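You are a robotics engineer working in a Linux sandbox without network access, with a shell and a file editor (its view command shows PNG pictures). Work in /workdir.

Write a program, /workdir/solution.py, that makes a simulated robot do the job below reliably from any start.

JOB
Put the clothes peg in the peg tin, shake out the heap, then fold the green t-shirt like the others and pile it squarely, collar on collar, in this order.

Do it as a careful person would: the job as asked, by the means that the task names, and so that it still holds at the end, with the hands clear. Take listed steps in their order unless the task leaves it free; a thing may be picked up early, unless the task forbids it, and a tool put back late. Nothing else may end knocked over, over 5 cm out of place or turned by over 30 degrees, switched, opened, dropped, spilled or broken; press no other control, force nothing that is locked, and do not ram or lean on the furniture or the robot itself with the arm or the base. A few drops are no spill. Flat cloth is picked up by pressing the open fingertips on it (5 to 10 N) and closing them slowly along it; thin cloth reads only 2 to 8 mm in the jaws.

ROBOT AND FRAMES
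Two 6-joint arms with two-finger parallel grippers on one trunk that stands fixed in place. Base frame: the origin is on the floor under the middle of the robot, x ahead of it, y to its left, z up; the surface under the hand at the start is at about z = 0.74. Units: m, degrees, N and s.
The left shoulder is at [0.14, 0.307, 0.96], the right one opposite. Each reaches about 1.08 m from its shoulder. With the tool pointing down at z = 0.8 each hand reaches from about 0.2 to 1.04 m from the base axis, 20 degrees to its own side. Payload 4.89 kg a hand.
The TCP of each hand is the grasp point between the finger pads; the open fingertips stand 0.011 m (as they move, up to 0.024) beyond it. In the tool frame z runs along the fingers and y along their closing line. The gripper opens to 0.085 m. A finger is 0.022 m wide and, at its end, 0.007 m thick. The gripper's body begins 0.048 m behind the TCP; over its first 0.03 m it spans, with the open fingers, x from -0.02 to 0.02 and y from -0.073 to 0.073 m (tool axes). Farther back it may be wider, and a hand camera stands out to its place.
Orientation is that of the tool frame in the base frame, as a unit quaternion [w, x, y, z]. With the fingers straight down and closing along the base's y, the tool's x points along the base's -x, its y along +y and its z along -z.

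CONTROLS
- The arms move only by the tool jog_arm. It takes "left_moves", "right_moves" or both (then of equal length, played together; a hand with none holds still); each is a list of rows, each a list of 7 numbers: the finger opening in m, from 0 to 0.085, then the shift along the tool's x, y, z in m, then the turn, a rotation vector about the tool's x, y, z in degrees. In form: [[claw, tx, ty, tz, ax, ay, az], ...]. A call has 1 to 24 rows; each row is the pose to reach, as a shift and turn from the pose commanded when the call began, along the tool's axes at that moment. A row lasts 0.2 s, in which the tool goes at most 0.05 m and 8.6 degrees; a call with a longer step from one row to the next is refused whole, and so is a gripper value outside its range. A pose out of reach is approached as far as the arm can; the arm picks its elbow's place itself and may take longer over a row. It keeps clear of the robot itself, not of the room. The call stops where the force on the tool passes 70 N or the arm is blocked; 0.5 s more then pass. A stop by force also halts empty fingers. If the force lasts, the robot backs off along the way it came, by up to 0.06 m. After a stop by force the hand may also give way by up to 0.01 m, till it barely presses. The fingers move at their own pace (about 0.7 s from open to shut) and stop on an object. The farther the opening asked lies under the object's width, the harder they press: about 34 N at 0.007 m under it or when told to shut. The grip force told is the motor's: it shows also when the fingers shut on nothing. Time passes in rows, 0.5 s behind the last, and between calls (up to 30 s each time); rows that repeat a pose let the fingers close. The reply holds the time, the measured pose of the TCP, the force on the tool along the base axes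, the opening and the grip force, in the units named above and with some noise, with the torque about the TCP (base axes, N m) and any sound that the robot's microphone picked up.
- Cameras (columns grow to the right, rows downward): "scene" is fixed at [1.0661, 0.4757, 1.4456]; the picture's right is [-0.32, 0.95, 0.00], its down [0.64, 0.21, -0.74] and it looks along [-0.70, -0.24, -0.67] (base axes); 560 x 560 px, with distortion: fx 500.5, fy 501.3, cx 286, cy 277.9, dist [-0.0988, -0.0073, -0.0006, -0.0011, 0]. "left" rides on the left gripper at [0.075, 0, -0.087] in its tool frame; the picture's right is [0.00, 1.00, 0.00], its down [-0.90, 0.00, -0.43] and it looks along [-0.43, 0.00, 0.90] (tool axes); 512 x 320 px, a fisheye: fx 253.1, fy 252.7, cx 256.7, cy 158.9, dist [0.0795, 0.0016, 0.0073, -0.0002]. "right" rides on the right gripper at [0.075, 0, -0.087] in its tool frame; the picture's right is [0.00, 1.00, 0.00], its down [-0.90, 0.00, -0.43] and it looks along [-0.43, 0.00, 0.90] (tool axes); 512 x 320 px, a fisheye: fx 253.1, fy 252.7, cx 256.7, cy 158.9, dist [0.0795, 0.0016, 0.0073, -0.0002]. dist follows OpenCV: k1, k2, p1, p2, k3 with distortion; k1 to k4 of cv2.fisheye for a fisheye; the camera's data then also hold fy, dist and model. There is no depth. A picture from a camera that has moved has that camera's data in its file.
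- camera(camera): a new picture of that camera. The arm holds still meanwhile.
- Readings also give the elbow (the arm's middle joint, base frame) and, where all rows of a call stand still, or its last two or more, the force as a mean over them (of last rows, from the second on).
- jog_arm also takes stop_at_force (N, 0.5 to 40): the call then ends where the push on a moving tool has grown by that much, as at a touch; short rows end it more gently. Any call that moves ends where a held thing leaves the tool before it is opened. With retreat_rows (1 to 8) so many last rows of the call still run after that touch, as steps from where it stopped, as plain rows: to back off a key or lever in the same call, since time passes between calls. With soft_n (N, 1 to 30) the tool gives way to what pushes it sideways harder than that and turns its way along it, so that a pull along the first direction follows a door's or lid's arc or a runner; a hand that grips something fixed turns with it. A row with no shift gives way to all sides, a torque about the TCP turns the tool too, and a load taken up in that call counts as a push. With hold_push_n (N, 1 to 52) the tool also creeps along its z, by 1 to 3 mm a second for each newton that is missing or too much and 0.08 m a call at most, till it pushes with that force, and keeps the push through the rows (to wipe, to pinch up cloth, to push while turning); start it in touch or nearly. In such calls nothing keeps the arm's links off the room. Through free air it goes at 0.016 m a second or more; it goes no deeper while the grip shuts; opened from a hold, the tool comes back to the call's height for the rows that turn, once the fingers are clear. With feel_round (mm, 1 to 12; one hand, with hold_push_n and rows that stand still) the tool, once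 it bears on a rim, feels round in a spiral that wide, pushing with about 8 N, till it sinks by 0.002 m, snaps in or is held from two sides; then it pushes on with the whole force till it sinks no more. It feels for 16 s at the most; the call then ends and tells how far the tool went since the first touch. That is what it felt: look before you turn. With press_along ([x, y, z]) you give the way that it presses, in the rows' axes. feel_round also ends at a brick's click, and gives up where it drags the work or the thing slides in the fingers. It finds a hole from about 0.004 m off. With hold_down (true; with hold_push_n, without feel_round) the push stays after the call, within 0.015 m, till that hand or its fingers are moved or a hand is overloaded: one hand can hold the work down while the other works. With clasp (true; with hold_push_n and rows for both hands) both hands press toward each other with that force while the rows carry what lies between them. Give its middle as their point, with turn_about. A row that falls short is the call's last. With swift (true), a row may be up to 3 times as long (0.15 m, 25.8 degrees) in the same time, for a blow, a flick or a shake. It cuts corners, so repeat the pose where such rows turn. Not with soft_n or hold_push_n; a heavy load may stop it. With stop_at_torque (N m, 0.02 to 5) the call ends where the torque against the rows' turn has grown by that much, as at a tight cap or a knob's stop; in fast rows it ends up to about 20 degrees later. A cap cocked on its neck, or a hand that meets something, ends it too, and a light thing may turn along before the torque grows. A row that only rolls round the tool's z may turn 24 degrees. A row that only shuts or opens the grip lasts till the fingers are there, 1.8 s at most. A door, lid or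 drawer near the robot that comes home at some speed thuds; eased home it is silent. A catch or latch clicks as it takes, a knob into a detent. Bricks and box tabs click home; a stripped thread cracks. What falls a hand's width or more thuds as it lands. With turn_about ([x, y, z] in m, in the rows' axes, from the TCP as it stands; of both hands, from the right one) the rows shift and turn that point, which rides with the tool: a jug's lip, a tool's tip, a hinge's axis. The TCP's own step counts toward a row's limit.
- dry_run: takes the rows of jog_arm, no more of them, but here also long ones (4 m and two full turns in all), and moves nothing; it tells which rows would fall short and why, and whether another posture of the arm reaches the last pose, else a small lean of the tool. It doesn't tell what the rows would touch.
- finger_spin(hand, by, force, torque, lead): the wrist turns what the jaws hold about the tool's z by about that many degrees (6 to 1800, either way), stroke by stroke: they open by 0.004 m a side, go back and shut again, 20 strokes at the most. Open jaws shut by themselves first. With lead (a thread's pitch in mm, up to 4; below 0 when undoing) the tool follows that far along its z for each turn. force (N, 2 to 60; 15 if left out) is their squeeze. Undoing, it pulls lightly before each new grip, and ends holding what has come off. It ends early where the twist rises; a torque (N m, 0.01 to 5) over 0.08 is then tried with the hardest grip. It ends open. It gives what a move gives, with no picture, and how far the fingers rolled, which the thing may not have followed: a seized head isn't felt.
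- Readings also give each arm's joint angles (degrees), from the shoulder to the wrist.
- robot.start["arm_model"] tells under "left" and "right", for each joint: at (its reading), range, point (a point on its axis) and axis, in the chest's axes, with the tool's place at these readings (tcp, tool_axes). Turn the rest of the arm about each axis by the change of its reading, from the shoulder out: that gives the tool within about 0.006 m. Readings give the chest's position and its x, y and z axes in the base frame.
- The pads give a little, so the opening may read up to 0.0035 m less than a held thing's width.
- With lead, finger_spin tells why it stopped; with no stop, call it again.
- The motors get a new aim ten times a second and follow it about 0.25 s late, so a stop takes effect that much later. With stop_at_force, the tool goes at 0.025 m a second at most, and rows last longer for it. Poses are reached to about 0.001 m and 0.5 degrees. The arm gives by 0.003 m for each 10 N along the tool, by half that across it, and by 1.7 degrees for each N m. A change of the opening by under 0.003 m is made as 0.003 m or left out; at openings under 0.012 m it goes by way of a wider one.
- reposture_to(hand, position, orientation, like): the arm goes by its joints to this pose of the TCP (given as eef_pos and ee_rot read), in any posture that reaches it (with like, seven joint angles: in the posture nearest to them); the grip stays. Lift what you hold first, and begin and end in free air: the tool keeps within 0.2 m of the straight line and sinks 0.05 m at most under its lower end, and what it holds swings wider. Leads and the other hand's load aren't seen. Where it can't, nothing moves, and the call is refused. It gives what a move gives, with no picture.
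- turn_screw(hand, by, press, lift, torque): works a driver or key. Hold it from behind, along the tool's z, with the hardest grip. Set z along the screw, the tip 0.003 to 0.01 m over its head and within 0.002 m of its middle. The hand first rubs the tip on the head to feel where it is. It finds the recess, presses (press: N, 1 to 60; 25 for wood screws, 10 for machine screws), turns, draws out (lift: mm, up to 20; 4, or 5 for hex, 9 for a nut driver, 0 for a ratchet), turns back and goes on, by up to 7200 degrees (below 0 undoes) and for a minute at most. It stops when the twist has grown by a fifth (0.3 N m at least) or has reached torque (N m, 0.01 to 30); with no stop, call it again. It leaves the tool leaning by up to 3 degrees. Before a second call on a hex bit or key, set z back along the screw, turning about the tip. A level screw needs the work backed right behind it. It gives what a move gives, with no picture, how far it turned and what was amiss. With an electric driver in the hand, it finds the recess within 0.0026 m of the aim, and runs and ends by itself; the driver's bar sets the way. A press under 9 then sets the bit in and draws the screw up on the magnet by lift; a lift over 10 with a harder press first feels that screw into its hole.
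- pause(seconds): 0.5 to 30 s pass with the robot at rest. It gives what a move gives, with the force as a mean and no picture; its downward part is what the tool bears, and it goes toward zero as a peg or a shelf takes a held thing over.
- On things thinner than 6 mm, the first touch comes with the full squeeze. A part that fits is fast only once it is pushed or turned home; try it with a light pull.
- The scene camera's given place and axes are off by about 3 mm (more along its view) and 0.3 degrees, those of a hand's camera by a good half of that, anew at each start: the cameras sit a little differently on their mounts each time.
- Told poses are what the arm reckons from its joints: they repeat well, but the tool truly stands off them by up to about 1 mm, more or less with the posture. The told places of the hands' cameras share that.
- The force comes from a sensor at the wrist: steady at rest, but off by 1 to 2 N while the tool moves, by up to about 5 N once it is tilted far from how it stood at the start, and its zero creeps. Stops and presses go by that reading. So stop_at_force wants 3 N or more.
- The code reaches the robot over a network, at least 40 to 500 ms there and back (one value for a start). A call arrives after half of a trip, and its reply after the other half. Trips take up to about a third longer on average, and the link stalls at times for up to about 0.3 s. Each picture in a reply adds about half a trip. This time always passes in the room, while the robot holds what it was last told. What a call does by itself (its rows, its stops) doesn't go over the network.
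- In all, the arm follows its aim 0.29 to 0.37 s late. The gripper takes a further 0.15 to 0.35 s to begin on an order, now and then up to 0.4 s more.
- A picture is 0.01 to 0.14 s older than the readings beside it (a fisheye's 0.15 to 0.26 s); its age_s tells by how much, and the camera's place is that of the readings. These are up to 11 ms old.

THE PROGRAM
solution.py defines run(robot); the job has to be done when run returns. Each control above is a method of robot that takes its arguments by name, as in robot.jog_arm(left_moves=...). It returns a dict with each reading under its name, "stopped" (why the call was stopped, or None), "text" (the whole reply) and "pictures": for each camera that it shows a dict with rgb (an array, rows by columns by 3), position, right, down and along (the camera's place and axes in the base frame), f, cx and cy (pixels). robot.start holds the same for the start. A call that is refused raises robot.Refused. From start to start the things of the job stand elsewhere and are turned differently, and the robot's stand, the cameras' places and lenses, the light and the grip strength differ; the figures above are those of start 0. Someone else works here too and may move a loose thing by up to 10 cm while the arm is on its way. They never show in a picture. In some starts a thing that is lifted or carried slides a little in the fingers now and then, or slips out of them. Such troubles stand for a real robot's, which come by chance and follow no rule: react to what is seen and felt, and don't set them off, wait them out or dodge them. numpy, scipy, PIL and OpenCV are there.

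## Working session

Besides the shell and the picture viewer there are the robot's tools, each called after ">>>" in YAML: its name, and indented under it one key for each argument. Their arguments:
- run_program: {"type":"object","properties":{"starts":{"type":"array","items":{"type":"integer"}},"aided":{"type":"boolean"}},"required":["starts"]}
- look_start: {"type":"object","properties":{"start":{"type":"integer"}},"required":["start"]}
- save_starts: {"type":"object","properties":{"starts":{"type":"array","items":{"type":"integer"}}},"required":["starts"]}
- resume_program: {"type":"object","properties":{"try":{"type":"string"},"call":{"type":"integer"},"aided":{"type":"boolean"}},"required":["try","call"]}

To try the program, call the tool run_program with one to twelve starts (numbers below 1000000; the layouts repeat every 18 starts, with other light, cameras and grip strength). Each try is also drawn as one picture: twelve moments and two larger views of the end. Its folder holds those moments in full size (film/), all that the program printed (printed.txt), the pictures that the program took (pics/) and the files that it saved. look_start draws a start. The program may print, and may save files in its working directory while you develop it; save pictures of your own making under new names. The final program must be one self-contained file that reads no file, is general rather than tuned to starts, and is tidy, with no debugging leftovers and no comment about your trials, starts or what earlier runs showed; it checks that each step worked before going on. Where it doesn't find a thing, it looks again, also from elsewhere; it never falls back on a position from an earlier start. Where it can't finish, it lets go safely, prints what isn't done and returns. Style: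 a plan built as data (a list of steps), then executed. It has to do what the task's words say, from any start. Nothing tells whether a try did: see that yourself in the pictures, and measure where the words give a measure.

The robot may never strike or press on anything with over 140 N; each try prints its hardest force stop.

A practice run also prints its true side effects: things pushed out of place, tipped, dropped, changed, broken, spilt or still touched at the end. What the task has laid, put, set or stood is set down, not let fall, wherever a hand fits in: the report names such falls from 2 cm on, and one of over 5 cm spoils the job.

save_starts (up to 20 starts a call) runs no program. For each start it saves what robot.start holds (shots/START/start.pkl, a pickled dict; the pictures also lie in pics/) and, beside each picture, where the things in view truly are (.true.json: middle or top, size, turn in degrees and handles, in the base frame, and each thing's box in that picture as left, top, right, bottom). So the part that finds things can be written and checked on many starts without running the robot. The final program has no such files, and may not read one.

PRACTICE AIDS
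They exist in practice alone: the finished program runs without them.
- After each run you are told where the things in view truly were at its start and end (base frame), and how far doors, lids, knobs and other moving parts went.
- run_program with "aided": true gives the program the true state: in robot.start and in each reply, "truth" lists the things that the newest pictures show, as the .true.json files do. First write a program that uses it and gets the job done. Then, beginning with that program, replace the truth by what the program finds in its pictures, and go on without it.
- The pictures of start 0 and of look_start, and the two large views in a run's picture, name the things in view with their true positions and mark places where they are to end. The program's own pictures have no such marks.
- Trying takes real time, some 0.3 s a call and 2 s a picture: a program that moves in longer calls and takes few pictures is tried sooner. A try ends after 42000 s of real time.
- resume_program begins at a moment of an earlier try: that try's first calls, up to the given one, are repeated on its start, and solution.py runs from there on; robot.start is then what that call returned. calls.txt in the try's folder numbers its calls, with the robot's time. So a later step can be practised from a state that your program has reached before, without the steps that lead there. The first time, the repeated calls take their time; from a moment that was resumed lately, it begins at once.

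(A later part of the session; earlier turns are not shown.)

View /workdir/dev/v.png

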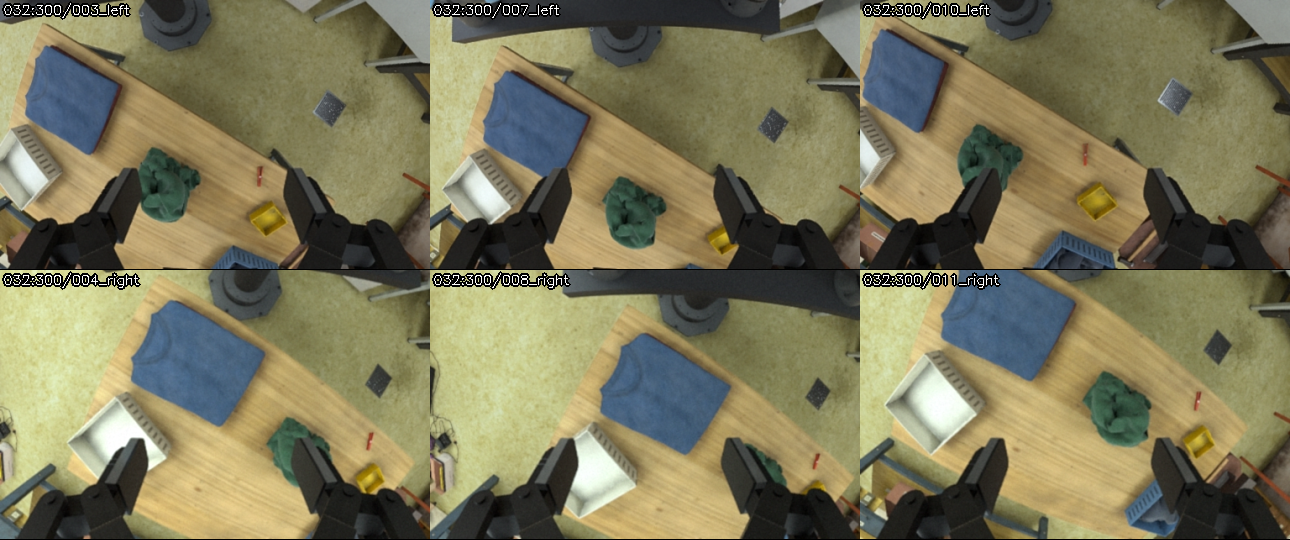

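```bash
cd /workdir && wc -l src/*.py && cat src/a_head.py src/b_arms.py
```

```text
   93 src/a_head.py
  233 src/b_arms.py
  369 src/c_see.py
  782 src/e_job.py
   45 src/z_plan.py
 1522 total
"""Puts the peg in its tin, shakes out the green t-shirt, folds it and lays it on the pile.

The shirt is opened with the help of gravity: hanging from anywhere, its lowest point is a corner, and
from corner to corner the hands work their way to the hem. Each fold is made by pinching the shirt at
both ends of the crease, lifting it and laying it down again; the last one is laid straight on the pile.
Lengths are in metres and angles in degrees.
"""
import re
from collections import namedtuple
from contextlib import suppress
from itertools import chain, product

import cv2
import numpy as np
from scipy import ndimage
from scipy.spatial.transform import Rotation

HANDS = ("left", "right")
SIDE = {"left": 1.0, "right": -1.0}
OTHER = {"left": "right", "right": "left"}
OPEN, PEG_GRIP, SHUT = 0.085, 0.006, 0.0
UP = np.array([0.0, 0.0, 1.0])
ROUGH_TABLE_HEIGHT = 0.74
TIN_WIDTH, TIN_HEIGHT = 0.1, 0.04
SHIRT_LENGTH, SHIRT_WIDTH, SHIRT_DIAGONAL, SHIRT_AREA = 0.68, 0.47, 0.8, 0.35
PRINT_TO_COLLAR = 0.232
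INSET = 0.025
SQUARE = np.array([[1, 1], [-1, 1], [-1, -1], [1, -1]]) / 2


class Setback(Exception):
    """A step didn't bring about what it should."""


# ---------------------------------------------------------------- plane geometry

def heading(angle):
    return np.array([np.cos(np.radians(angle)), np.sin(np.radians(angle))])


def bearing(vector):
    return np.degrees(np.arctan2(vector[1], vector[0]))


def wrap(angle, period=360.0):
    return (angle + period / 2) % period - period / 2


def length(vector):
    return np.linalg.norm(vector, axis=-1)


def unit(vector):
    return vector / (length(vector)[..., None] + 1e-12)


class Frame:
    """An origin and a direction in the plane of the table."""

    def __init__(self, origin, angle):
        self.origin = np.array(origin, float)
        self.angle = float(angle)
        self.axes = np.array([heading(angle), heading(angle + 90)])

    def base(self, local):
        return self.origin + np.asarray(local, float) @ self.axes

    def local(self, base):
        return (np.asarray(base, float)[..., :2] - self.origin) @ self.axes.T


def bounding_box(points):
    """The smallest rectangle round the points: its frame, with x along the long side, and its size."""
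    middle, size, angle = cv2.minAreaRect((points * 1000).astype(np.float32))
    return Frame(np.array(middle) / 1000, angle + 90 * (size[1] > size[0])), np.sort(size)[::-1] / 1000


def extreme(points, direction):
    """The middle of the points that lie farthest in a direction."""
    reach = points @ direction
    return points[reach > reach.max() - 0.005].mean(0)


def upright_grid(frame, foot, height):
    """A grid of points in the upright plane through a frame's x axis."""
    along, up = np.meshgrid(np.linspace(-0.2, 0.2, 81), np.linspace(foot, foot + height, 191))
    return np.dstack([frame.origin + along[..., None] * frame.axes[0], up])


def along_lines(corners, spacing=0.01):
    corners = np.asarray(corners, float)
    return np.vstack([np.linspace(a, b, max(2, int(length(b - a) / spacing) + 1))
                      for a, b in zip(corners, corners[1:])])


# ---------------------------------------------------------------- arms

TIP = 0.024
Goal = namedtuple("Goal", "position rotation opening", defaults=(None, None, None))
Pace = namedtuple("Pace", "step turn")
GENTLE, STEADY, BRISK, FLING = Pace(0.025, 8), Pace(0.045, 8), Pace(0.09, 20), Pace(0.146, 25)


def pointing_down(yaw=0.0, pitch=0.0, roll=0.0):
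    """At yaw 0 the fingers close along y; pitch swings them ahead and roll to the left."""
    return Rotation.from_euler("yxz", [-pitch, roll, yaw], degrees=True) * Rotation.from_quat([0, 1, 0, 0])


class Reach:
    """What one arm can reach, and how far its tool has to lean for that."""

    SIDE_OFFSET, WRIST_LINK, TOOL_LENGTH = 0.134, 0.1, 0.242 + TIP
    SPAN, WRIST_CLEARANCE = (0.17, 0.802), 0.29
    LEANS = np.radians(np.arange(-40.0, 100.1, 1.0))

    def __init__(self, start, hand):
        self.side = SIDE[hand]
        self.shoulder = np.add(start["chest position"], start["arm_model"][hand]["point"][0])

    def azimuth(self, points):
        """The direction of the arm's plane, in radians, with the wrist over these points."""
        offset = np.asarray(points)[..., :2] - self.shoulder[:2]
        return (np.arctan2(offset[..., 1], offset[..., 0])
                + self.side * np.arcsin(np.minimum(1, self.SIDE_OFFSET / length(offset))))

    def yaw(self, goal):
        """The tool's yaw, counted so that the wrist never passes its stop between two such yaws."""
        middle = np.degrees(self.azimuth(goal.position))
        return middle + wrap(bearing(goal.rotation.apply([0, 1, 0])) - 90 - middle)

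    def across(self, points):
        angle = self.azimuth(points)
        return np.stack([-np.sin(angle), np.cos(angle), np.zeros_like(angle)], -1)

    def lean(self, points, rotations, table):
        """The rotations, leant as little as the arm needs, and how far each point stays out of reach."""
        axis = -self.across(points)[:, None]
        wished = rotations.apply(UP).reshape(-1, 1, 3)
        cos, sin = np.cos(self.LEANS)[:, None], np.sin(self.LEANS)[:, None]
        tool = wished * cos + np.cross(axis, wished) * sin + axis * (axis * wished).sum(-1)[..., None] * (1 - cos)
        wrist = points[:, None] - self.TOOL_LENGTH * tool
        across = self.across(wrist)
        forearm_end = wrist - self.WRIST_LINK * unit(np.cross(tool, across))
        arm = forearm_end - self.shoulder
        span = length(arm - across * (arm * across).sum(-1)[..., None])
        miss = np.maximum(0, np.maximum(span - self.SPAN[1], self.SPAN[0] - span))
        miss += np.maximum(0, self.WRIST_CLEARANCE - length((wrist - self.shoulder)[..., :2]))
        miss += 5 * np.maximum(0, table + 0.19 - forearm_end[..., 2])
        best = np.argmin(miss + 0.01 * np.abs(self.LEANS), axis=1)
        leant = Rotation.from_rotvec(axis[:, 0] * self.LEANS[best, None]) * rotations
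        return leant, miss[np.arange(len(best)), best]


class Arms:
    """Moves both hands through goals in the base frame. A hand's position is the tip of its shut fingers."""

    def __init__(self, robot):
        self.robot = robot
        self.table = ROUGH_TABLE_HEIGHT
        self.reach = {hand: Reach(robot.start, hand) for hand in HANDS}
        self.read(robot.start)
        self.wished = dict(self.rotation)
        self.opening = {hand: min(OPEN, self.gap(hand)) for hand in HANDS}

    def read(self, reply):
        self.reply = reply
        self.rotation = {hand: Rotation.from_quat(np.roll(reply[hand + "_ee_rot"], -1)) for hand in HANDS}
        self.tcp = {hand: np.array(reply[hand + "_eef_pos"], float) for hand in HANDS}
        self.position = {hand: self.tcp[hand] + self.rotation[hand].apply(TIP * UP) for hand in HANDS}

    def gap(self, hand):
        return self.reply[hand + "_finger_gap"]

    def force(self, hand):
        return np.array(self.reply.get(hand + "_mean force", self.reply[hand + "_ft_force"]), float)

    def holds(self, hand):
        return self.opening[hand] == SHUT and 0.0006 < self.gap(hand) < 0.03

    def shortfall(self, hand, points):
        return self.reach[hand].lean(np.reshape(points, (-1, 3)), pointing_down(), self.table)[1]

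    def must_lean(self, hand, goal):
        leant = self.reach[hand].lean(goal.position[None], goal.rotation, self.table)[0]
        return (leant * goal.rotation.inv()).magnitude()[0] > 0.01

    def upright_margin(self, hand, places):
        """How much farther out than these places the hand could still stand upright on the table."""
        return 0.91 - length(places[..., :2] - self.reach[hand].shoulder[:2])

    def elbow_room(self, left, right):
        """How far the nearer hand stays from the arm that reaches past it."""
        return np.max([((left - right)[..., :2] * self.reach[hand].across(place)[..., :2]).sum(-1)
                       for hand, place in zip(HANDS, (left, right))], axis=0)

    def easy_yaw(self, hand, point, yaw, period=180.0, coming_turn=0.0):
        """Of the yaws that come to the same for the fingers, one that leaves the wrist room for a coming turn
        and rather has the camera away from the other hand."""
        outward = np.clip(65 - abs(coming_turn) / 2, 0, 25) * SIDE[hand]
        middle = np.degrees(self.reach[hand].azimuth(point)) - outward - coming_turn / 2
        return middle + wrap(yaw - middle, period)

    def leg_rows(self, starts, goals, pace, least):
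        """Rows along one straight leg, spaced so that no hand goes or turns faster than the pace."""
        def poses(hand, parts):
            start, goal, reach = starts[hand], goals[hand], self.reach[hand]
            points = start.position + parts[:, None] * (goal.position - start.position)
            spin = np.radians(reach.yaw(goal) - reach.yaw(start)) * UP
            tilt = ((Rotation.from_rotvec(spin) * start.rotation).inv() * goal.rotation).as_rotvec()
            spins, tilts = (Rotation.from_rotvec(parts[:, None] * turn) for turn in (spin, tilt))
            turns = reach.lean(points, spins * start.rotation * tilts, self.table)[0]
            return points - turns.apply(TIP * UP), turns

        fine = np.linspace(0, 1, 21)
        effort = np.full(len(fine) - 1, least / (len(fine) - 1))
        for hand in starts:
            points, turns = poses(hand, fine)
            effort = np.max([effort, length(np.diff(points, axis=0)) / pace.step,
                             np.degrees((turns[:-1].inv() * turns[1:]).magnitude()) / pace.turn], axis=0)
        effort = np.r_[0, np.cumsum(effort)]
        parts = np.interp(np.linspace(0, effort[-1], int(np.ceil(effort[-1] - 1e-6)) + 1)[1:], effort, fine)
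        return {hand: list(zip(*poses(hand, parts), np.interp(parts, [0, 1], [starts[hand].opening,
                                                                             goals[hand].opening])))
                for hand in starts}

    def tracks(self, legs, pace):
        """The rows of each hand that the legs move, and the goals at which they end."""
        now = {hand: Goal(self.position[hand], self.wished[hand], self.opening[hand])
               for hand in HANDS if any(hand in leg for leg in legs)}
        tracks = {hand: [] for hand in now}
        for leg in legs:
            goals = {hand: Goal(*(old if new is None else new for old, new in zip(now[hand], leg.get(hand, Goal()))))
                     for hand in now}
            for hand, rows in self.leg_rows(now, goals, leg.get("pace", pace), leg.get("rows", 1)).items():
                tracks[hand] += rows
            now = goals
        return tracks, now

    def foresee(self, *legs):
        """What the robot would say to these legs; nothing moves."""
        tracks = self.tracks(legs, FLING)[0]
        return self.robot.dry_run(**{hand + "_moves": self.jog_rows(hand, rows[:24], True)
                                     for hand, rows in tracks.items()})["text"]

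    def move(self, *legs, pace=BRISK, **options):
        """Each leg maps hands to goals; it may also give its own "pace" and its least number of "rows".
        Tells whether a force that was asked for has stopped the move."""
        tracks, goals = self.tracks(legs, pace)
        if any(leg.get("pace", pace).step > STEADY.step for leg in legs):
            options["swift"] = True
        while any(tracks.values()):
            moves = {hand + "_moves": self.jog_rows(hand, rows[:24], "swift" in options)
                     for hand, rows in tracks.items()}
            self.read(self.robot.jog_arm(**moves, **options))
            fell_short = re.search(r"as far as the arm can: row (\d+)", self.reply["text"])
            hindered = map(float, re.findall(r"would meet [^;]*; short by (\d+\.?\d*) m", self.reply["text"]))
            stopped = "the robot is in its own way" if max(hindered, default=0) > 0.05 else self.reply["stopped"]
            done = max(1, int(fell_short[1])) if fell_short else 24
            self.opening.update({hand: rows[:done][-1][2] for hand, rows in tracks.items()})
            tracks = {hand: rows[done:] for hand, rows in tracks.items() if not stopped}
        if "stop_at_force" in options:
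            return bool(self.reply["stopped"])
        miss = max(length(goal.position - self.position[hand]) for hand, goal in goals.items())
        if stopped or miss > 0.1:
            self.wished.update({hand: self.rotation[hand] for hand in goals})
            raise Setback("a move was cut short: " + (stopped or "the arm can't get there"))
        self.wished.update({hand: goal.rotation for hand, goal in goals.items()})
        return False

    def jog_rows(self, hand, poses, swift):
        """Poses of the TCP as rows of jog_arm, held within its limits for one row."""
        longest, widest = (0.149, np.radians(25.5)) if swift else (0.0495, np.radians(8.5))
        position, rotation = self.tcp[hand], self.rotation[hand]
        back = rotation.inv()
        rows = []
        for point, turn, opening in poses:
            shift, swing = point - position, (rotation.inv() * turn).as_rotvec()
            position = position + shift * min(1, longest / (length(shift) + 1e-12))
            rotation = rotation * Rotation.from_rotvec(swing * min(1, widest / (length(swing) + 1e-12)))
            rows.append([float(opening)] + back.apply(position - self.tcp[hand]).tolist()
                        + (back * rotation).as_rotvec(degrees=True).tolist())
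        return rows

    def shifted(self, hands, shift, opening=None):
        return {hand: Goal(self.position[hand] + shift, None, opening) for hand in hands}

    def touch_down(self, hand, depth):
        """Lowers a hand till it touches; gives the height of what it touches."""
        if not self.move(self.shifted([hand], -depth * UP), pace=Pace(0.003, 8), stop_at_force=4):
            raise Setback("the hand found nothing to touch")
        dip = np.abs(self.rotation[hand].inv().apply(UP)) @ [0.011, self.gap(hand) / 2 + 0.007, 0]
        return self.position[hand][2] + drawn_back(self.gap(hand)) - dip


def drawn_back(opening):
    """How far the fingertips draw back toward the wrist as they open."""
    return np.interp(opening, [0.02, 0.04, 0.06, 0.075, OPEN], [0, 0.0015, 0.005, 0.009, 0.013])


class Hold:
    """Both hands with the shirt between them. They keep their grips on it wherever they carry it."""

    def __init__(self, arms, angle=None):
        line = (arms.position["left"] - arms.position["right"])[:2]
        back = Rotation.from_euler("z", 90 - bearing(line) if angle is None else -angle, degrees=True)
        self.arms, self.width, self.pitch = arms, length(line), 0.0
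        self.grips = {hand: back * arms.wished[hand] for hand in HANDS}

    def at(self, frame, x, height, slack=0.0, opening=None, **timing):
        """The leg that brings the hands to both sides of a frame's x axis, at a height over the table."""
        turn = Rotation.from_euler("yz", [-self.pitch, frame.angle], degrees=True)
        return {hand: Goal(np.r_[frame.base([x, SIDE[hand] * (self.width - slack) / 2]), self.arms.table + height],
                           turn * self.grips[hand], opening) for hand in HANDS} | timing

    def release(self, frame, x, height, sweep):
        """The legs that open both hands and lift them off, brushing the pinched edge over by the sweep along x."""
        return [self.at(frame, x, height, opening=0.035), {"rows": 3}, self.at(frame, x + sweep, height + 0.01),
                self.at(frame, x + sweep, height + 0.05), self.at(frame, x, height + 0.13, pace=STEADY)]

    def farthest(self, frame, x, height):
        """As much of the way to x as both arms can go."""
        while any(self.arms.shortfall(hand, goal.position)[0] for hand, goal in self.at(frame, x, height).items()):
            if frame.base([x, 0])[0] < 0.5:
                break
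            x -= 0.01
        return x
```

```bash
cd /workdir && cat src/c_see.py
```

```text
# ---------------------------------------------------------------- pictures

OPEN_FINGERS = np.array([[0, 300], [48, 250], [105, 246], [148, 190], [175, 192], [177, 235], [160, 305], [352, 305],
                         [335, 235], [338, 190], [364, 189], [410, 245], [465, 247], [511, 300], [511, 319], [0, 319]])
FINGERS_FIRST_ROW = 160
GLARE = np.log(215)


def grown(mask, pixels):
    disc = cv2.getStructuringElement(cv2.MORPH_ELLIPSE, (2 * pixels + 1,) * 2)
    return cv2.dilate(mask.astype(np.uint8), disc) > 0


def shrunk(mask, pixels):
    return ~grown(~mask, pixels)


def patches(mask, least=1):
    """The connected parts of a mask, the largest first."""
    _, labels, stats, _ = cv2.connectedComponentsWithStats(mask.astype(np.uint8))
    areas = stats[1:, cv2.CC_STAT_AREA]
    return [labels == index + 1 for index in np.argsort(-areas)[:20] if areas[index] >= least]


class View:
    """A picture with its camera. Colours are told apart by the ratios green : red and blue : green."""

    def __init__(self, picture, fingers_open=True, tints=None):
        self.tints = tints
        self.rgb = np.asarray(picture["rgb"], np.float32)
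        self.eye = np.array(picture["position"], float)
        self.axes = np.array([picture["right"], picture["down"], picture["along"]], float)
        self.focal = np.array([picture["f"], picture.get("fy", picture["f"])])
        self.middle = np.array([picture["cx"], picture["cy"]])
        self.dist = np.array(picture.get("dist", np.zeros(5)), float)
        self.fisheye = picture.get("model") == "fisheye"
        red, green, blue = np.moveaxis(np.log(cv2.GaussianBlur(self.rgb, (0, 0), 0.8) + 6), -1, 0)
        self.greenness, self.blueness, self.lightness = green - red, blue - green, red
        self.redness = self.blueness / 3 - self.greenness
        self.clear = np.ones(red.shape, np.float32)
        if self.fisheye and fingers_open:
            cv2.fillPoly(self.clear, [OPEN_FINGERS], 0)
        elif self.fisheye:
            self.clear[FINGERS_FIRST_ROW:] = 0

    def project(self, points):
        """The pixels of points in the base frame; far outside where the lens doesn't see them."""
        x, y, z = np.moveaxis(((points - self.eye) @ self.axes.T).astype(np.float32), -1, 0)
        k = self.dist.tolist()
        if self.fisheye:
            radius = np.hypot(x, y) + 1e-9
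            angle = np.arctan2(radius, z)
            s = angle * angle
            scale = angle * (1 + s * (k[0] + s * (k[1] + s * (k[2] + s * k[3])))) / radius
            x, y, seen = x * scale, y * scale, angle < 1.3
        else:
            x, y = x / np.maximum(z, 1e-2), y / np.maximum(z, 1e-2)
            s = x * x + y * y
            scale = 1 + s * (k[0] + s * (k[1] + s * k[4]))
            x, y, seen = (x * scale + 2 * k[2] * x * y + k[3] * (s + 2 * x * x),
                          y * scale + k[2] * (s + 2 * y * y) + 2 * k[3] * x * y, s < 1.2)
        return np.where(seen[..., None], np.stack([x, y], -1) * self.focal + self.middle, -99).astype(np.float32)

    def speckle(self):
        """How uneven the brightness is along the picture's rows."""
        brightness = np.log(cv2.GaussianBlur(self.rgb.mean(2), (0, 0), 1.2) + 6)
        return np.log(cv2.blur(np.abs(np.gradient(brightness, axis=1)), (15, 1)) + 0.001)

    def shirt(self):
        """The pixels of green cloth."""
        share = (self.greenness - self.tints.table_greenness) / (self.tints.greenness - self.tints.table_greenness)
        possible = (self.blueness < self.tints.blueness + 0.21) & (self.lightness < GLARE)
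        greyness = self.tints.greenness - self.greenness + self.blueness - self.tints.blueness
        core = grown(shrunk((share > 0.6) & (greyness < 0.3) & possible, 1), 1)
        return core | (grown(core, 1) & possible & (share > 0.4))

    def shirt_on(self, points):
        """Those points of a grid that the largest piece of green cloth covers in the picture."""
        covered = cv2.remap(self.shirt() * self.clear, self.project(points), None, cv2.INTER_LINEAR) > 0.5
        return next((points[patch] for patch in patches(covered, 100)), None)

    def pile(self):
        """The pixels of blue things."""
        cool = self.greenness + self.blueness
        sure = shrunk((self.blueness > self.tints.blueness + 0.26)
                      & (cool > self.tints.greenness + self.tints.blueness + 0.08), 2)
        if sure.sum() < 50:
            return sure
        blueness, coolness = np.median(self.blueness[sure]), np.median(cool[sure])
        core = grown(shrunk((self.blueness > blueness - 0.15) & (cool > coolness - 0.25), 1), 1)
        return core | (grown(core, 1) & (cool > coolness - 0.5) & (self.blueness > blueness - 0.35))


class Chart:
    """Pictures laid flat on a level plane, in cells of equal size."""

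    def __init__(self, views, height, middle, half_size, cell=0.0025):
        self.views, self.cell = views, cell
        self.corner = np.asarray(middle, float) - half_size
        rows, columns = (np.arange(int(2 * half / cell)) * cell for half in np.broadcast_to(half_size, 2))
        self.grid = self.corner + np.stack(np.meshgrid(rows, columns, indexing="ij"), -1)
        points = np.dstack([self.grid, np.full(self.grid.shape[:2], height)])
        self.pixels = [view.project(points) for view in views]
        self.seen_by = self.layers(lambda view: view.clear) > 0.99
        self.seen = self.seen_by.any(0)
        distances = np.array([length(self.grid - view.eye[:2]) for view in views])
        self.nearest = np.argmin(distances + 10 * ~self.seen_by, axis=0)

    def layers(self, quantity):
        return np.array([cv2.remap(quantity(view).astype(np.float32), pixels, None, cv2.INTER_LINEAR)
                         for view, pixels in zip(self.views, self.pixels)])

    def of(self, quantity):
        """A quantity in each cell, taken from the camera that is most nearly over it."""
        return np.take_along_axis(self.layers(quantity), self.nearest[None], 0)[0] * self.seen

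    def of_colours(self):
        """The logarithms of red, green and blue in each cell."""
        return np.log(np.dstack([self.of(lambda view: view.rgb[..., k]) for k in range(3)]) + 20)

    def mean_over(self, cells, offsets):
        """For each cell, the mean of the cells that lie at these offsets from it."""
        steps = np.round(offsets / self.cell).astype(int)
        radius = np.abs(steps).max()
        kernel = np.zeros((2 * radius + 1,) * 2, np.float32)
        kernel[tuple((steps + radius).T)] = 1
        return cv2.filter2D(np.asarray(cells, np.float32), -1, kernel / kernel.sum(), borderType=cv2.BORDER_CONSTANT)

    def at(self, cells, points):
        index = np.moveaxis((np.asarray(points) - self.corner) / self.cell, -1, 0)
        return ndimage.map_coordinates(np.asarray(cells, np.float32), index, order=1, mode="nearest")

    def cells(self, distance):
        return max(1, int(round(distance / self.cell)))

    def area(self, mask):
        return mask.sum() * self.cell ** 2

    def against_surroundings(self, quantity):
        """For each picture, a quantity less its median over the neighbourhood; NaN where it isn't seen."""
        result = []
        for layer, seen in zip(self.layers(quantity), self.seen_by):
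            if seen.any():
                stride = self.cells(0.015)
                coarse = ndimage.median_filter(np.where(seen, layer, np.median(layer[seen]))[::stride, ::stride], 15)
                layer = layer - cv2.resize(coarse, layer.shape[::-1])
            result.append(np.where(seen, layer, np.nan))
        return np.array(result)

    def agreed(self, masks):
        """Where all pictures that see a place find the same, as they do only at about the plane's height."""
        near = [grown(mask, self.cells(0.012)) | ~seen for mask, seen in zip(masks, self.seen_by)]
        return np.all(near, axis=0) & np.take_along_axis(masks, self.nearest[None], 0)[0]

    def is_whole(self, mask):
        inside = np.zeros_like(mask)
        inside[1:-1, 1:-1] = self.seen[1:-1, 1:-1]
        return not (grown(mask, 2) & ~inside).any()


Tints = namedtuple("Tints", "greenness blueness table_greenness")


def find_heap(chart):
    """The greenest spot of a chart, and the colours that the shirt and the table have in its camera."""
    greenness, blueness = chart.of(lambda view: view.greenness), chart.of(lambda view: view.blueness)
    green = np.where(chart.seen, np.minimum(greenness, 0.35) - 1.5 * np.maximum(0, blueness + 0.06), -0.3)
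    place = chart.grid.reshape(-1, 2)[cv2.blur(green, (chart.cells(0.13),) * 2).argmax()]
    distance = np.where(chart.seen, length(chart.grid - place), np.inf)
    heap, around = distance < 0.05, np.abs(distance - 0.18) < 0.04
    if not heap.any() or not around.any() or np.median(greenness[heap]) < np.median(greenness[around]) + 0.17:
        return None, None
    return place, Tints(np.median(greenness[heap]), np.median(blueness[heap]), np.median(greenness[around]))


def find_peg(chart, least_score=0.03):
    """A slim red thing with nothing but table round it; its frame has x along it."""
    redness = chart.against_surroundings(lambda view: view.redness)
    strength = np.nan_to_num(np.take_along_axis(redness, chart.nearest[None], 0)[0])
    best = (least_score, None)
    for threshold, handicap in ((0.09, 0.0), (0.25, 0.18)):
        red = chart.agreed(redness > threshold)
        for patch in patches(grown(red, chart.cells(0.009))):
            peak = np.percentile(strength[patch & red], 90)
            core, rim = patch & (strength > 0.35 * peak), grown(patch, chart.cells(0.008)) & ~patch
            frame, size = bounding_box(chart.grid[core])
            score = peak - handicap - 2 * np.abs(strength[rim]).mean() - 4 * abs(size[0] - 0.072)
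            is_slim = 0.04 < size[0] < 0.095 and size[1] < 0.03
            if score > best[0] and is_slim and chart.is_whole(grown(core, chart.cells(0.009))):
                best = (score, frame)
    DBG('peg score', best[0])  #dbg
    return best[1]


def find_tin(chart):
    """A yellow thing with a square rim and plain table round it."""
    colours = chart.of_colours()
    slopes = np.stack([ndimage.gaussian_filter(colours, [0.003 / chart.cell] * 2 + [0], order) / chart.cell
                       for order in ([1, 0, 0], [0, 1, 0])], -1) * shrunk(chart.seen, 3)[..., None, None]
    square = SQUARE[[0, 1, 2, 3, 0]] * TIN_WIDTH
    busy = np.tanh(length(length(slopes)) / 20)
    yellow = chart.of(lambda view: (view.blueness < -0.33) & (view.greenness < 0.06))
    best = (0.2, None)
    for angle in range(0, 90, 5):
        frame = Frame([0, 0], angle)
        strengths = np.tanh(np.linalg.norm(slopes @ frame.axes.T.astype(np.float32), axis=2) / 20)
        lengthwise = strengths[..., 1] - strengths[..., 0]
        sides = [chart.mean_over(lengthwise * (-1) ** k, frame.base(np.linspace(*square[k:k + 2], 21)[3:-3]))
                 for k in range(4)]
        clutter = chart.mean_over(busy, along_lines(frame.base(1.7 * square)))
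        is_yellow = chart.mean_over(yellow, along_lines(frame.base(0.9 * square))) >= 0.5
        score = (np.min(sides, 0) + np.mean(sides, 0) - 1.5 * clutter) - ~is_yellow
        if score.max() > best[0]:
            best = (score.max(), Frame(chart.grid.reshape(-1, 2)[score.argmax()], angle))
    DBG('tin score', best[0])  #dbg
    return best[1]


def lies_in_tin(chart, tin):
    """Whether something as large as the peg, and much redder than the tin, lies within the rim and not across it."""
    inside = np.abs(tin.local(chart.grid)).max(-1) < 0.43 * TIN_WIDTH
    redness = chart.of(lambda view: view.redness)
    for red in patches(inside & (redness > np.median(redness[inside]) + 0.3), 0.0004 / chart.cell ** 2):
        peg, size = bounding_box(chart.grid[red])
        ends = peg.base([[size[0] / 2, 0], [-size[0] / 2, 0]])
        DBG('red in tin', chart.area(red) * 1e4, np.abs(tin.local(ends)).max(-1))  #dbg
        return np.abs(tin.local(ends)).max(-1).min() < 0.4 * TIN_WIDTH
    return False


Pile = namedtuple("Pile", "frame length width")


def find_pile(chart):
    """The top shirt of the pile; its frame lies in its middle, with x toward the collar."""
    for patch in patches(chart.of(View.pile) > 0.5, 0.05 / chart.cell ** 2):
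        points = chart.grid[patch]
        frame, size = bounding_box(points)
        if chart.area(patch) < 0.85 * size.prod() or not 1.15 < size[0] / size[1] < 1.6 or not chart.is_whole(patch):
            continue
        x, y = frame.local(points).T
        flanks = np.abs(np.abs(y) / size[1] - 0.45) < 0.02
        if np.ptp(x[flanks]) / 2 + x[flanks].min() > 0:
            frame, x, y = Frame(frame.origin, frame.angle + 180), -x, -y
        stations = np.linspace(-0.4, 0.3, 15) * size[0]
        edges = np.array([[f(y[np.abs(x - station) < 0.005]) for f in (np.min, np.max)] for station in stations])
        slope, offset = np.polyfit(stations, edges.mean(1), 1)
        frame = Frame(frame.base([0, offset]), frame.angle + np.degrees(slope))
        x = frame.local(points)[:, 0]
        return Pile(Frame(frame.base([(x.min() + x.max()) / 2, 0]), frame.angle), np.ptp(x), np.median(np.diff(edges)))
    return None


def find_table_edge(chart, things):
    """The table's near edge: the sharpest straight change between the robot and the things, in colour and from
    speckled floor to smooth top. Dark parts, such as the robot's own, are left out."""
    layers = [chart.of(quantity) for quantity in (lambda view: view.greenness, lambda view: view.blueness,
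                                                  lambda view: 0.3 * view.lightness, View.speckle)]
    light = chart.of(lambda view: shrunk(view.lightness > np.percentile(view.lightness, 60) - 0.55, 4))
    depths, best = np.arange(-0.16, -0.008, 0.004), (-np.inf, None)
    for angle in range(-50, 51):
        local = Frame([0, 0], angle).local(things)
        frame = Frame(local[:, 0].min() * heading(angle), angle)
        line = np.stack(np.meshgrid(depths, np.linspace(local[:, 1].min(), local[:, 1].max(), 120), indexing="ij"), -1)
        inner, outer = frame.base(line + [0.007, 0]), frame.base(line - [0.007, 0])
        counts = (chart.at(light, inner) > 0.99) & (chart.at(light, outer) > 0.99)
        *colours, speckle = [(chart.at(layer, inner) - chart.at(layer, outer)) * counts for layer in layers]
        score = length(np.clip(colours, -0.12, 0.12).mean(2).T) - 0.1 * speckle.mean(1)
        if score.max() > best[0]:
            best = (score.max(), Frame(frame.base([depths[score.argmax()], 0]), angle))
    return best[1]


class Outline:
    """The green shirt as it is seen from above."""

    def __init__(self, chart):
        self.chart = chart
        self.green = chart.of(View.shirt) > 0.5
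        parts = patches(shrunk(grown(self.green, 2), 2), 0.001 / chart.cell ** 2)
        if not parts:
            raise Setback("the green t-shirt isn't in view")
        self.mask = ndimage.binary_fill_holes(parts[0])
        self.points = chart.grid[self.mask]
        self.middle = self.points.mean(0)
        self.area = chart.area(self.mask)
        inside, outside = (cv2.distanceTransform(mask.astype(np.uint8), cv2.DIST_L2, 5)
                           for mask in (self.mask, ~self.mask))
        self.depths = cv2.GaussianBlur(inside - outside, (0, 0), 1) * chart.cell

    def depth(self, points):
        """How far points lie inside the outline; negative outside."""
        return self.chart.at(self.depths, points)

    def tip(self, angle, leeway):
        """Where to pinch the corner that sticks out most sharply toward an angle, and the way that it points."""
        ends = np.array([extreme(self.points, heading(angle + turn)) for turn in np.linspace(-leeway, leeway, 11)])
        reach = ends @ heading(angle)
        ends = ends[reach > reach.max() - 0.05]
        end = ends[np.minimum(length(ends[:, None] - ends), 0.05).sum(1).argmin()]
        outward = unit(end - self.points[length(self.points - end) < 0.06].mean(0))
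        return Frame(end - INSET * outward, bearing(outward))

    def corners(self, angle, depth=0.2):
        """The left and the right corner of the end that lies toward an angle."""
        reach = self.points @ heading(angle)
        return [extreme(self.points[reach > reach.max() - depth], heading(angle + turn)) for turn in (45, -45)]

    def is_square_end(self, left, right):
        """Whether the outline runs straight between two corners and turns off squarely at both."""
        side = 0.08 * heading(bearing(left - right) + 90)
        astray = np.abs(self.depth(along_lines([left + side, left, right, right + side]))).max()
        DBG('hem?', length(left - right), astray)  #dbg
        return astray < 0.05

    def chest_print(self):
        """The light, thin strokes of the print on the shirt's front, as points; None if they don't show."""
        lightness = self.chart.of(lambda view: view.lightness)
        inner = self.depths > 0.012
        disc = cv2.getStructuringElement(cv2.MORPH_ELLIPSE, (self.chart.cells(0.05),) * 2)
        background = np.maximum(cv2.morphologyEx(lightness, cv2.MORPH_OPEN, disc), np.median(lightness[inner]))
        strokes = inner & (lightness > background + 0.45)
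        for patch in patches(grown(strokes, self.chart.cells(0.018))):
            if self.chart.area(strokes & patch) > 0.0008:
                return self.chart.grid[strokes & patch]
        return None

    def cuts(self, frame, axis, stations):
        """Where lines across one axis of a frame enter and leave the outline; NaN where they miss it."""
        local = frame.local(self.points)
        cuts = [local[np.abs(local[:, axis] - station) < 0.004, 1 - axis] for station in stations]
        return np.array([[cut.min(), cut.max()] if len(cut) else [np.nan] * 2 for cut in cuts])


Body = namedtuple("Body", "frame width is_square collar")


def find_body(outline, angle):
    """The shirt's body: a straight hem, lying against an angle, between two parallel sides.
    The frame stands in the middle of the hem, with x along the body.
    The collar's x is told from the chest print; it is None unless the front is up."""
    right, left = outline.corners(angle + 180)
    frame = Frame((left + right) / 2, bearing(left - right) - 90)
    stations = np.linspace(0.1, 0.45, 12) * SHIRT_LENGTH
    sides = outline.cuts(frame, 0, stations)
    if np.isnan(sides).any():
        return None
    slope, offset = np.polyfit(stations, sides.mean(1), 1)
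    frame = Frame(frame.base([0, offset]), frame.angle + np.degrees(np.arctan(slope)))
    sides = outline.cuts(frame, 0, stations)
    width = np.median(np.diff(sides))
    stations = np.linspace(-0.4, 0.4, 61) * width
    hem = outline.cuts(frame, 1, stations)[:, 0]
    if np.isnan(hem).any() or not 0.6 < width / SHIRT_WIDTH < 1.12:
        return None
    skew, start = np.polyfit(stations, hem, 1)
    frame = Frame(frame.base([start, 0]), frame.angle)
    roughness = max(np.ptp(sides, axis=0).max(), np.ptp(hem - skew * stations))
    is_square = 0.9 < width / SHIRT_WIDTH < 1.08 and roughness < 0.04 and abs(skew) < 0.12
    strokes = outline.chest_print()
    DBG('body', width, skew, roughness)  #dbg
    if strokes is None:
        return Body(frame, width, is_square, None)
    chest, size = bounding_box(strokes)
    x, y = frame.local(chest.origin)
    DBG('print', x, y, size, wrap(chest.angle - 90 - frame.angle, 180))  #dbg
    return Body(frame, width, is_square and abs(y) < 0.025 and 0.08 < size[1] < 0.115, x + PRINT_TO_COLLAR)
```

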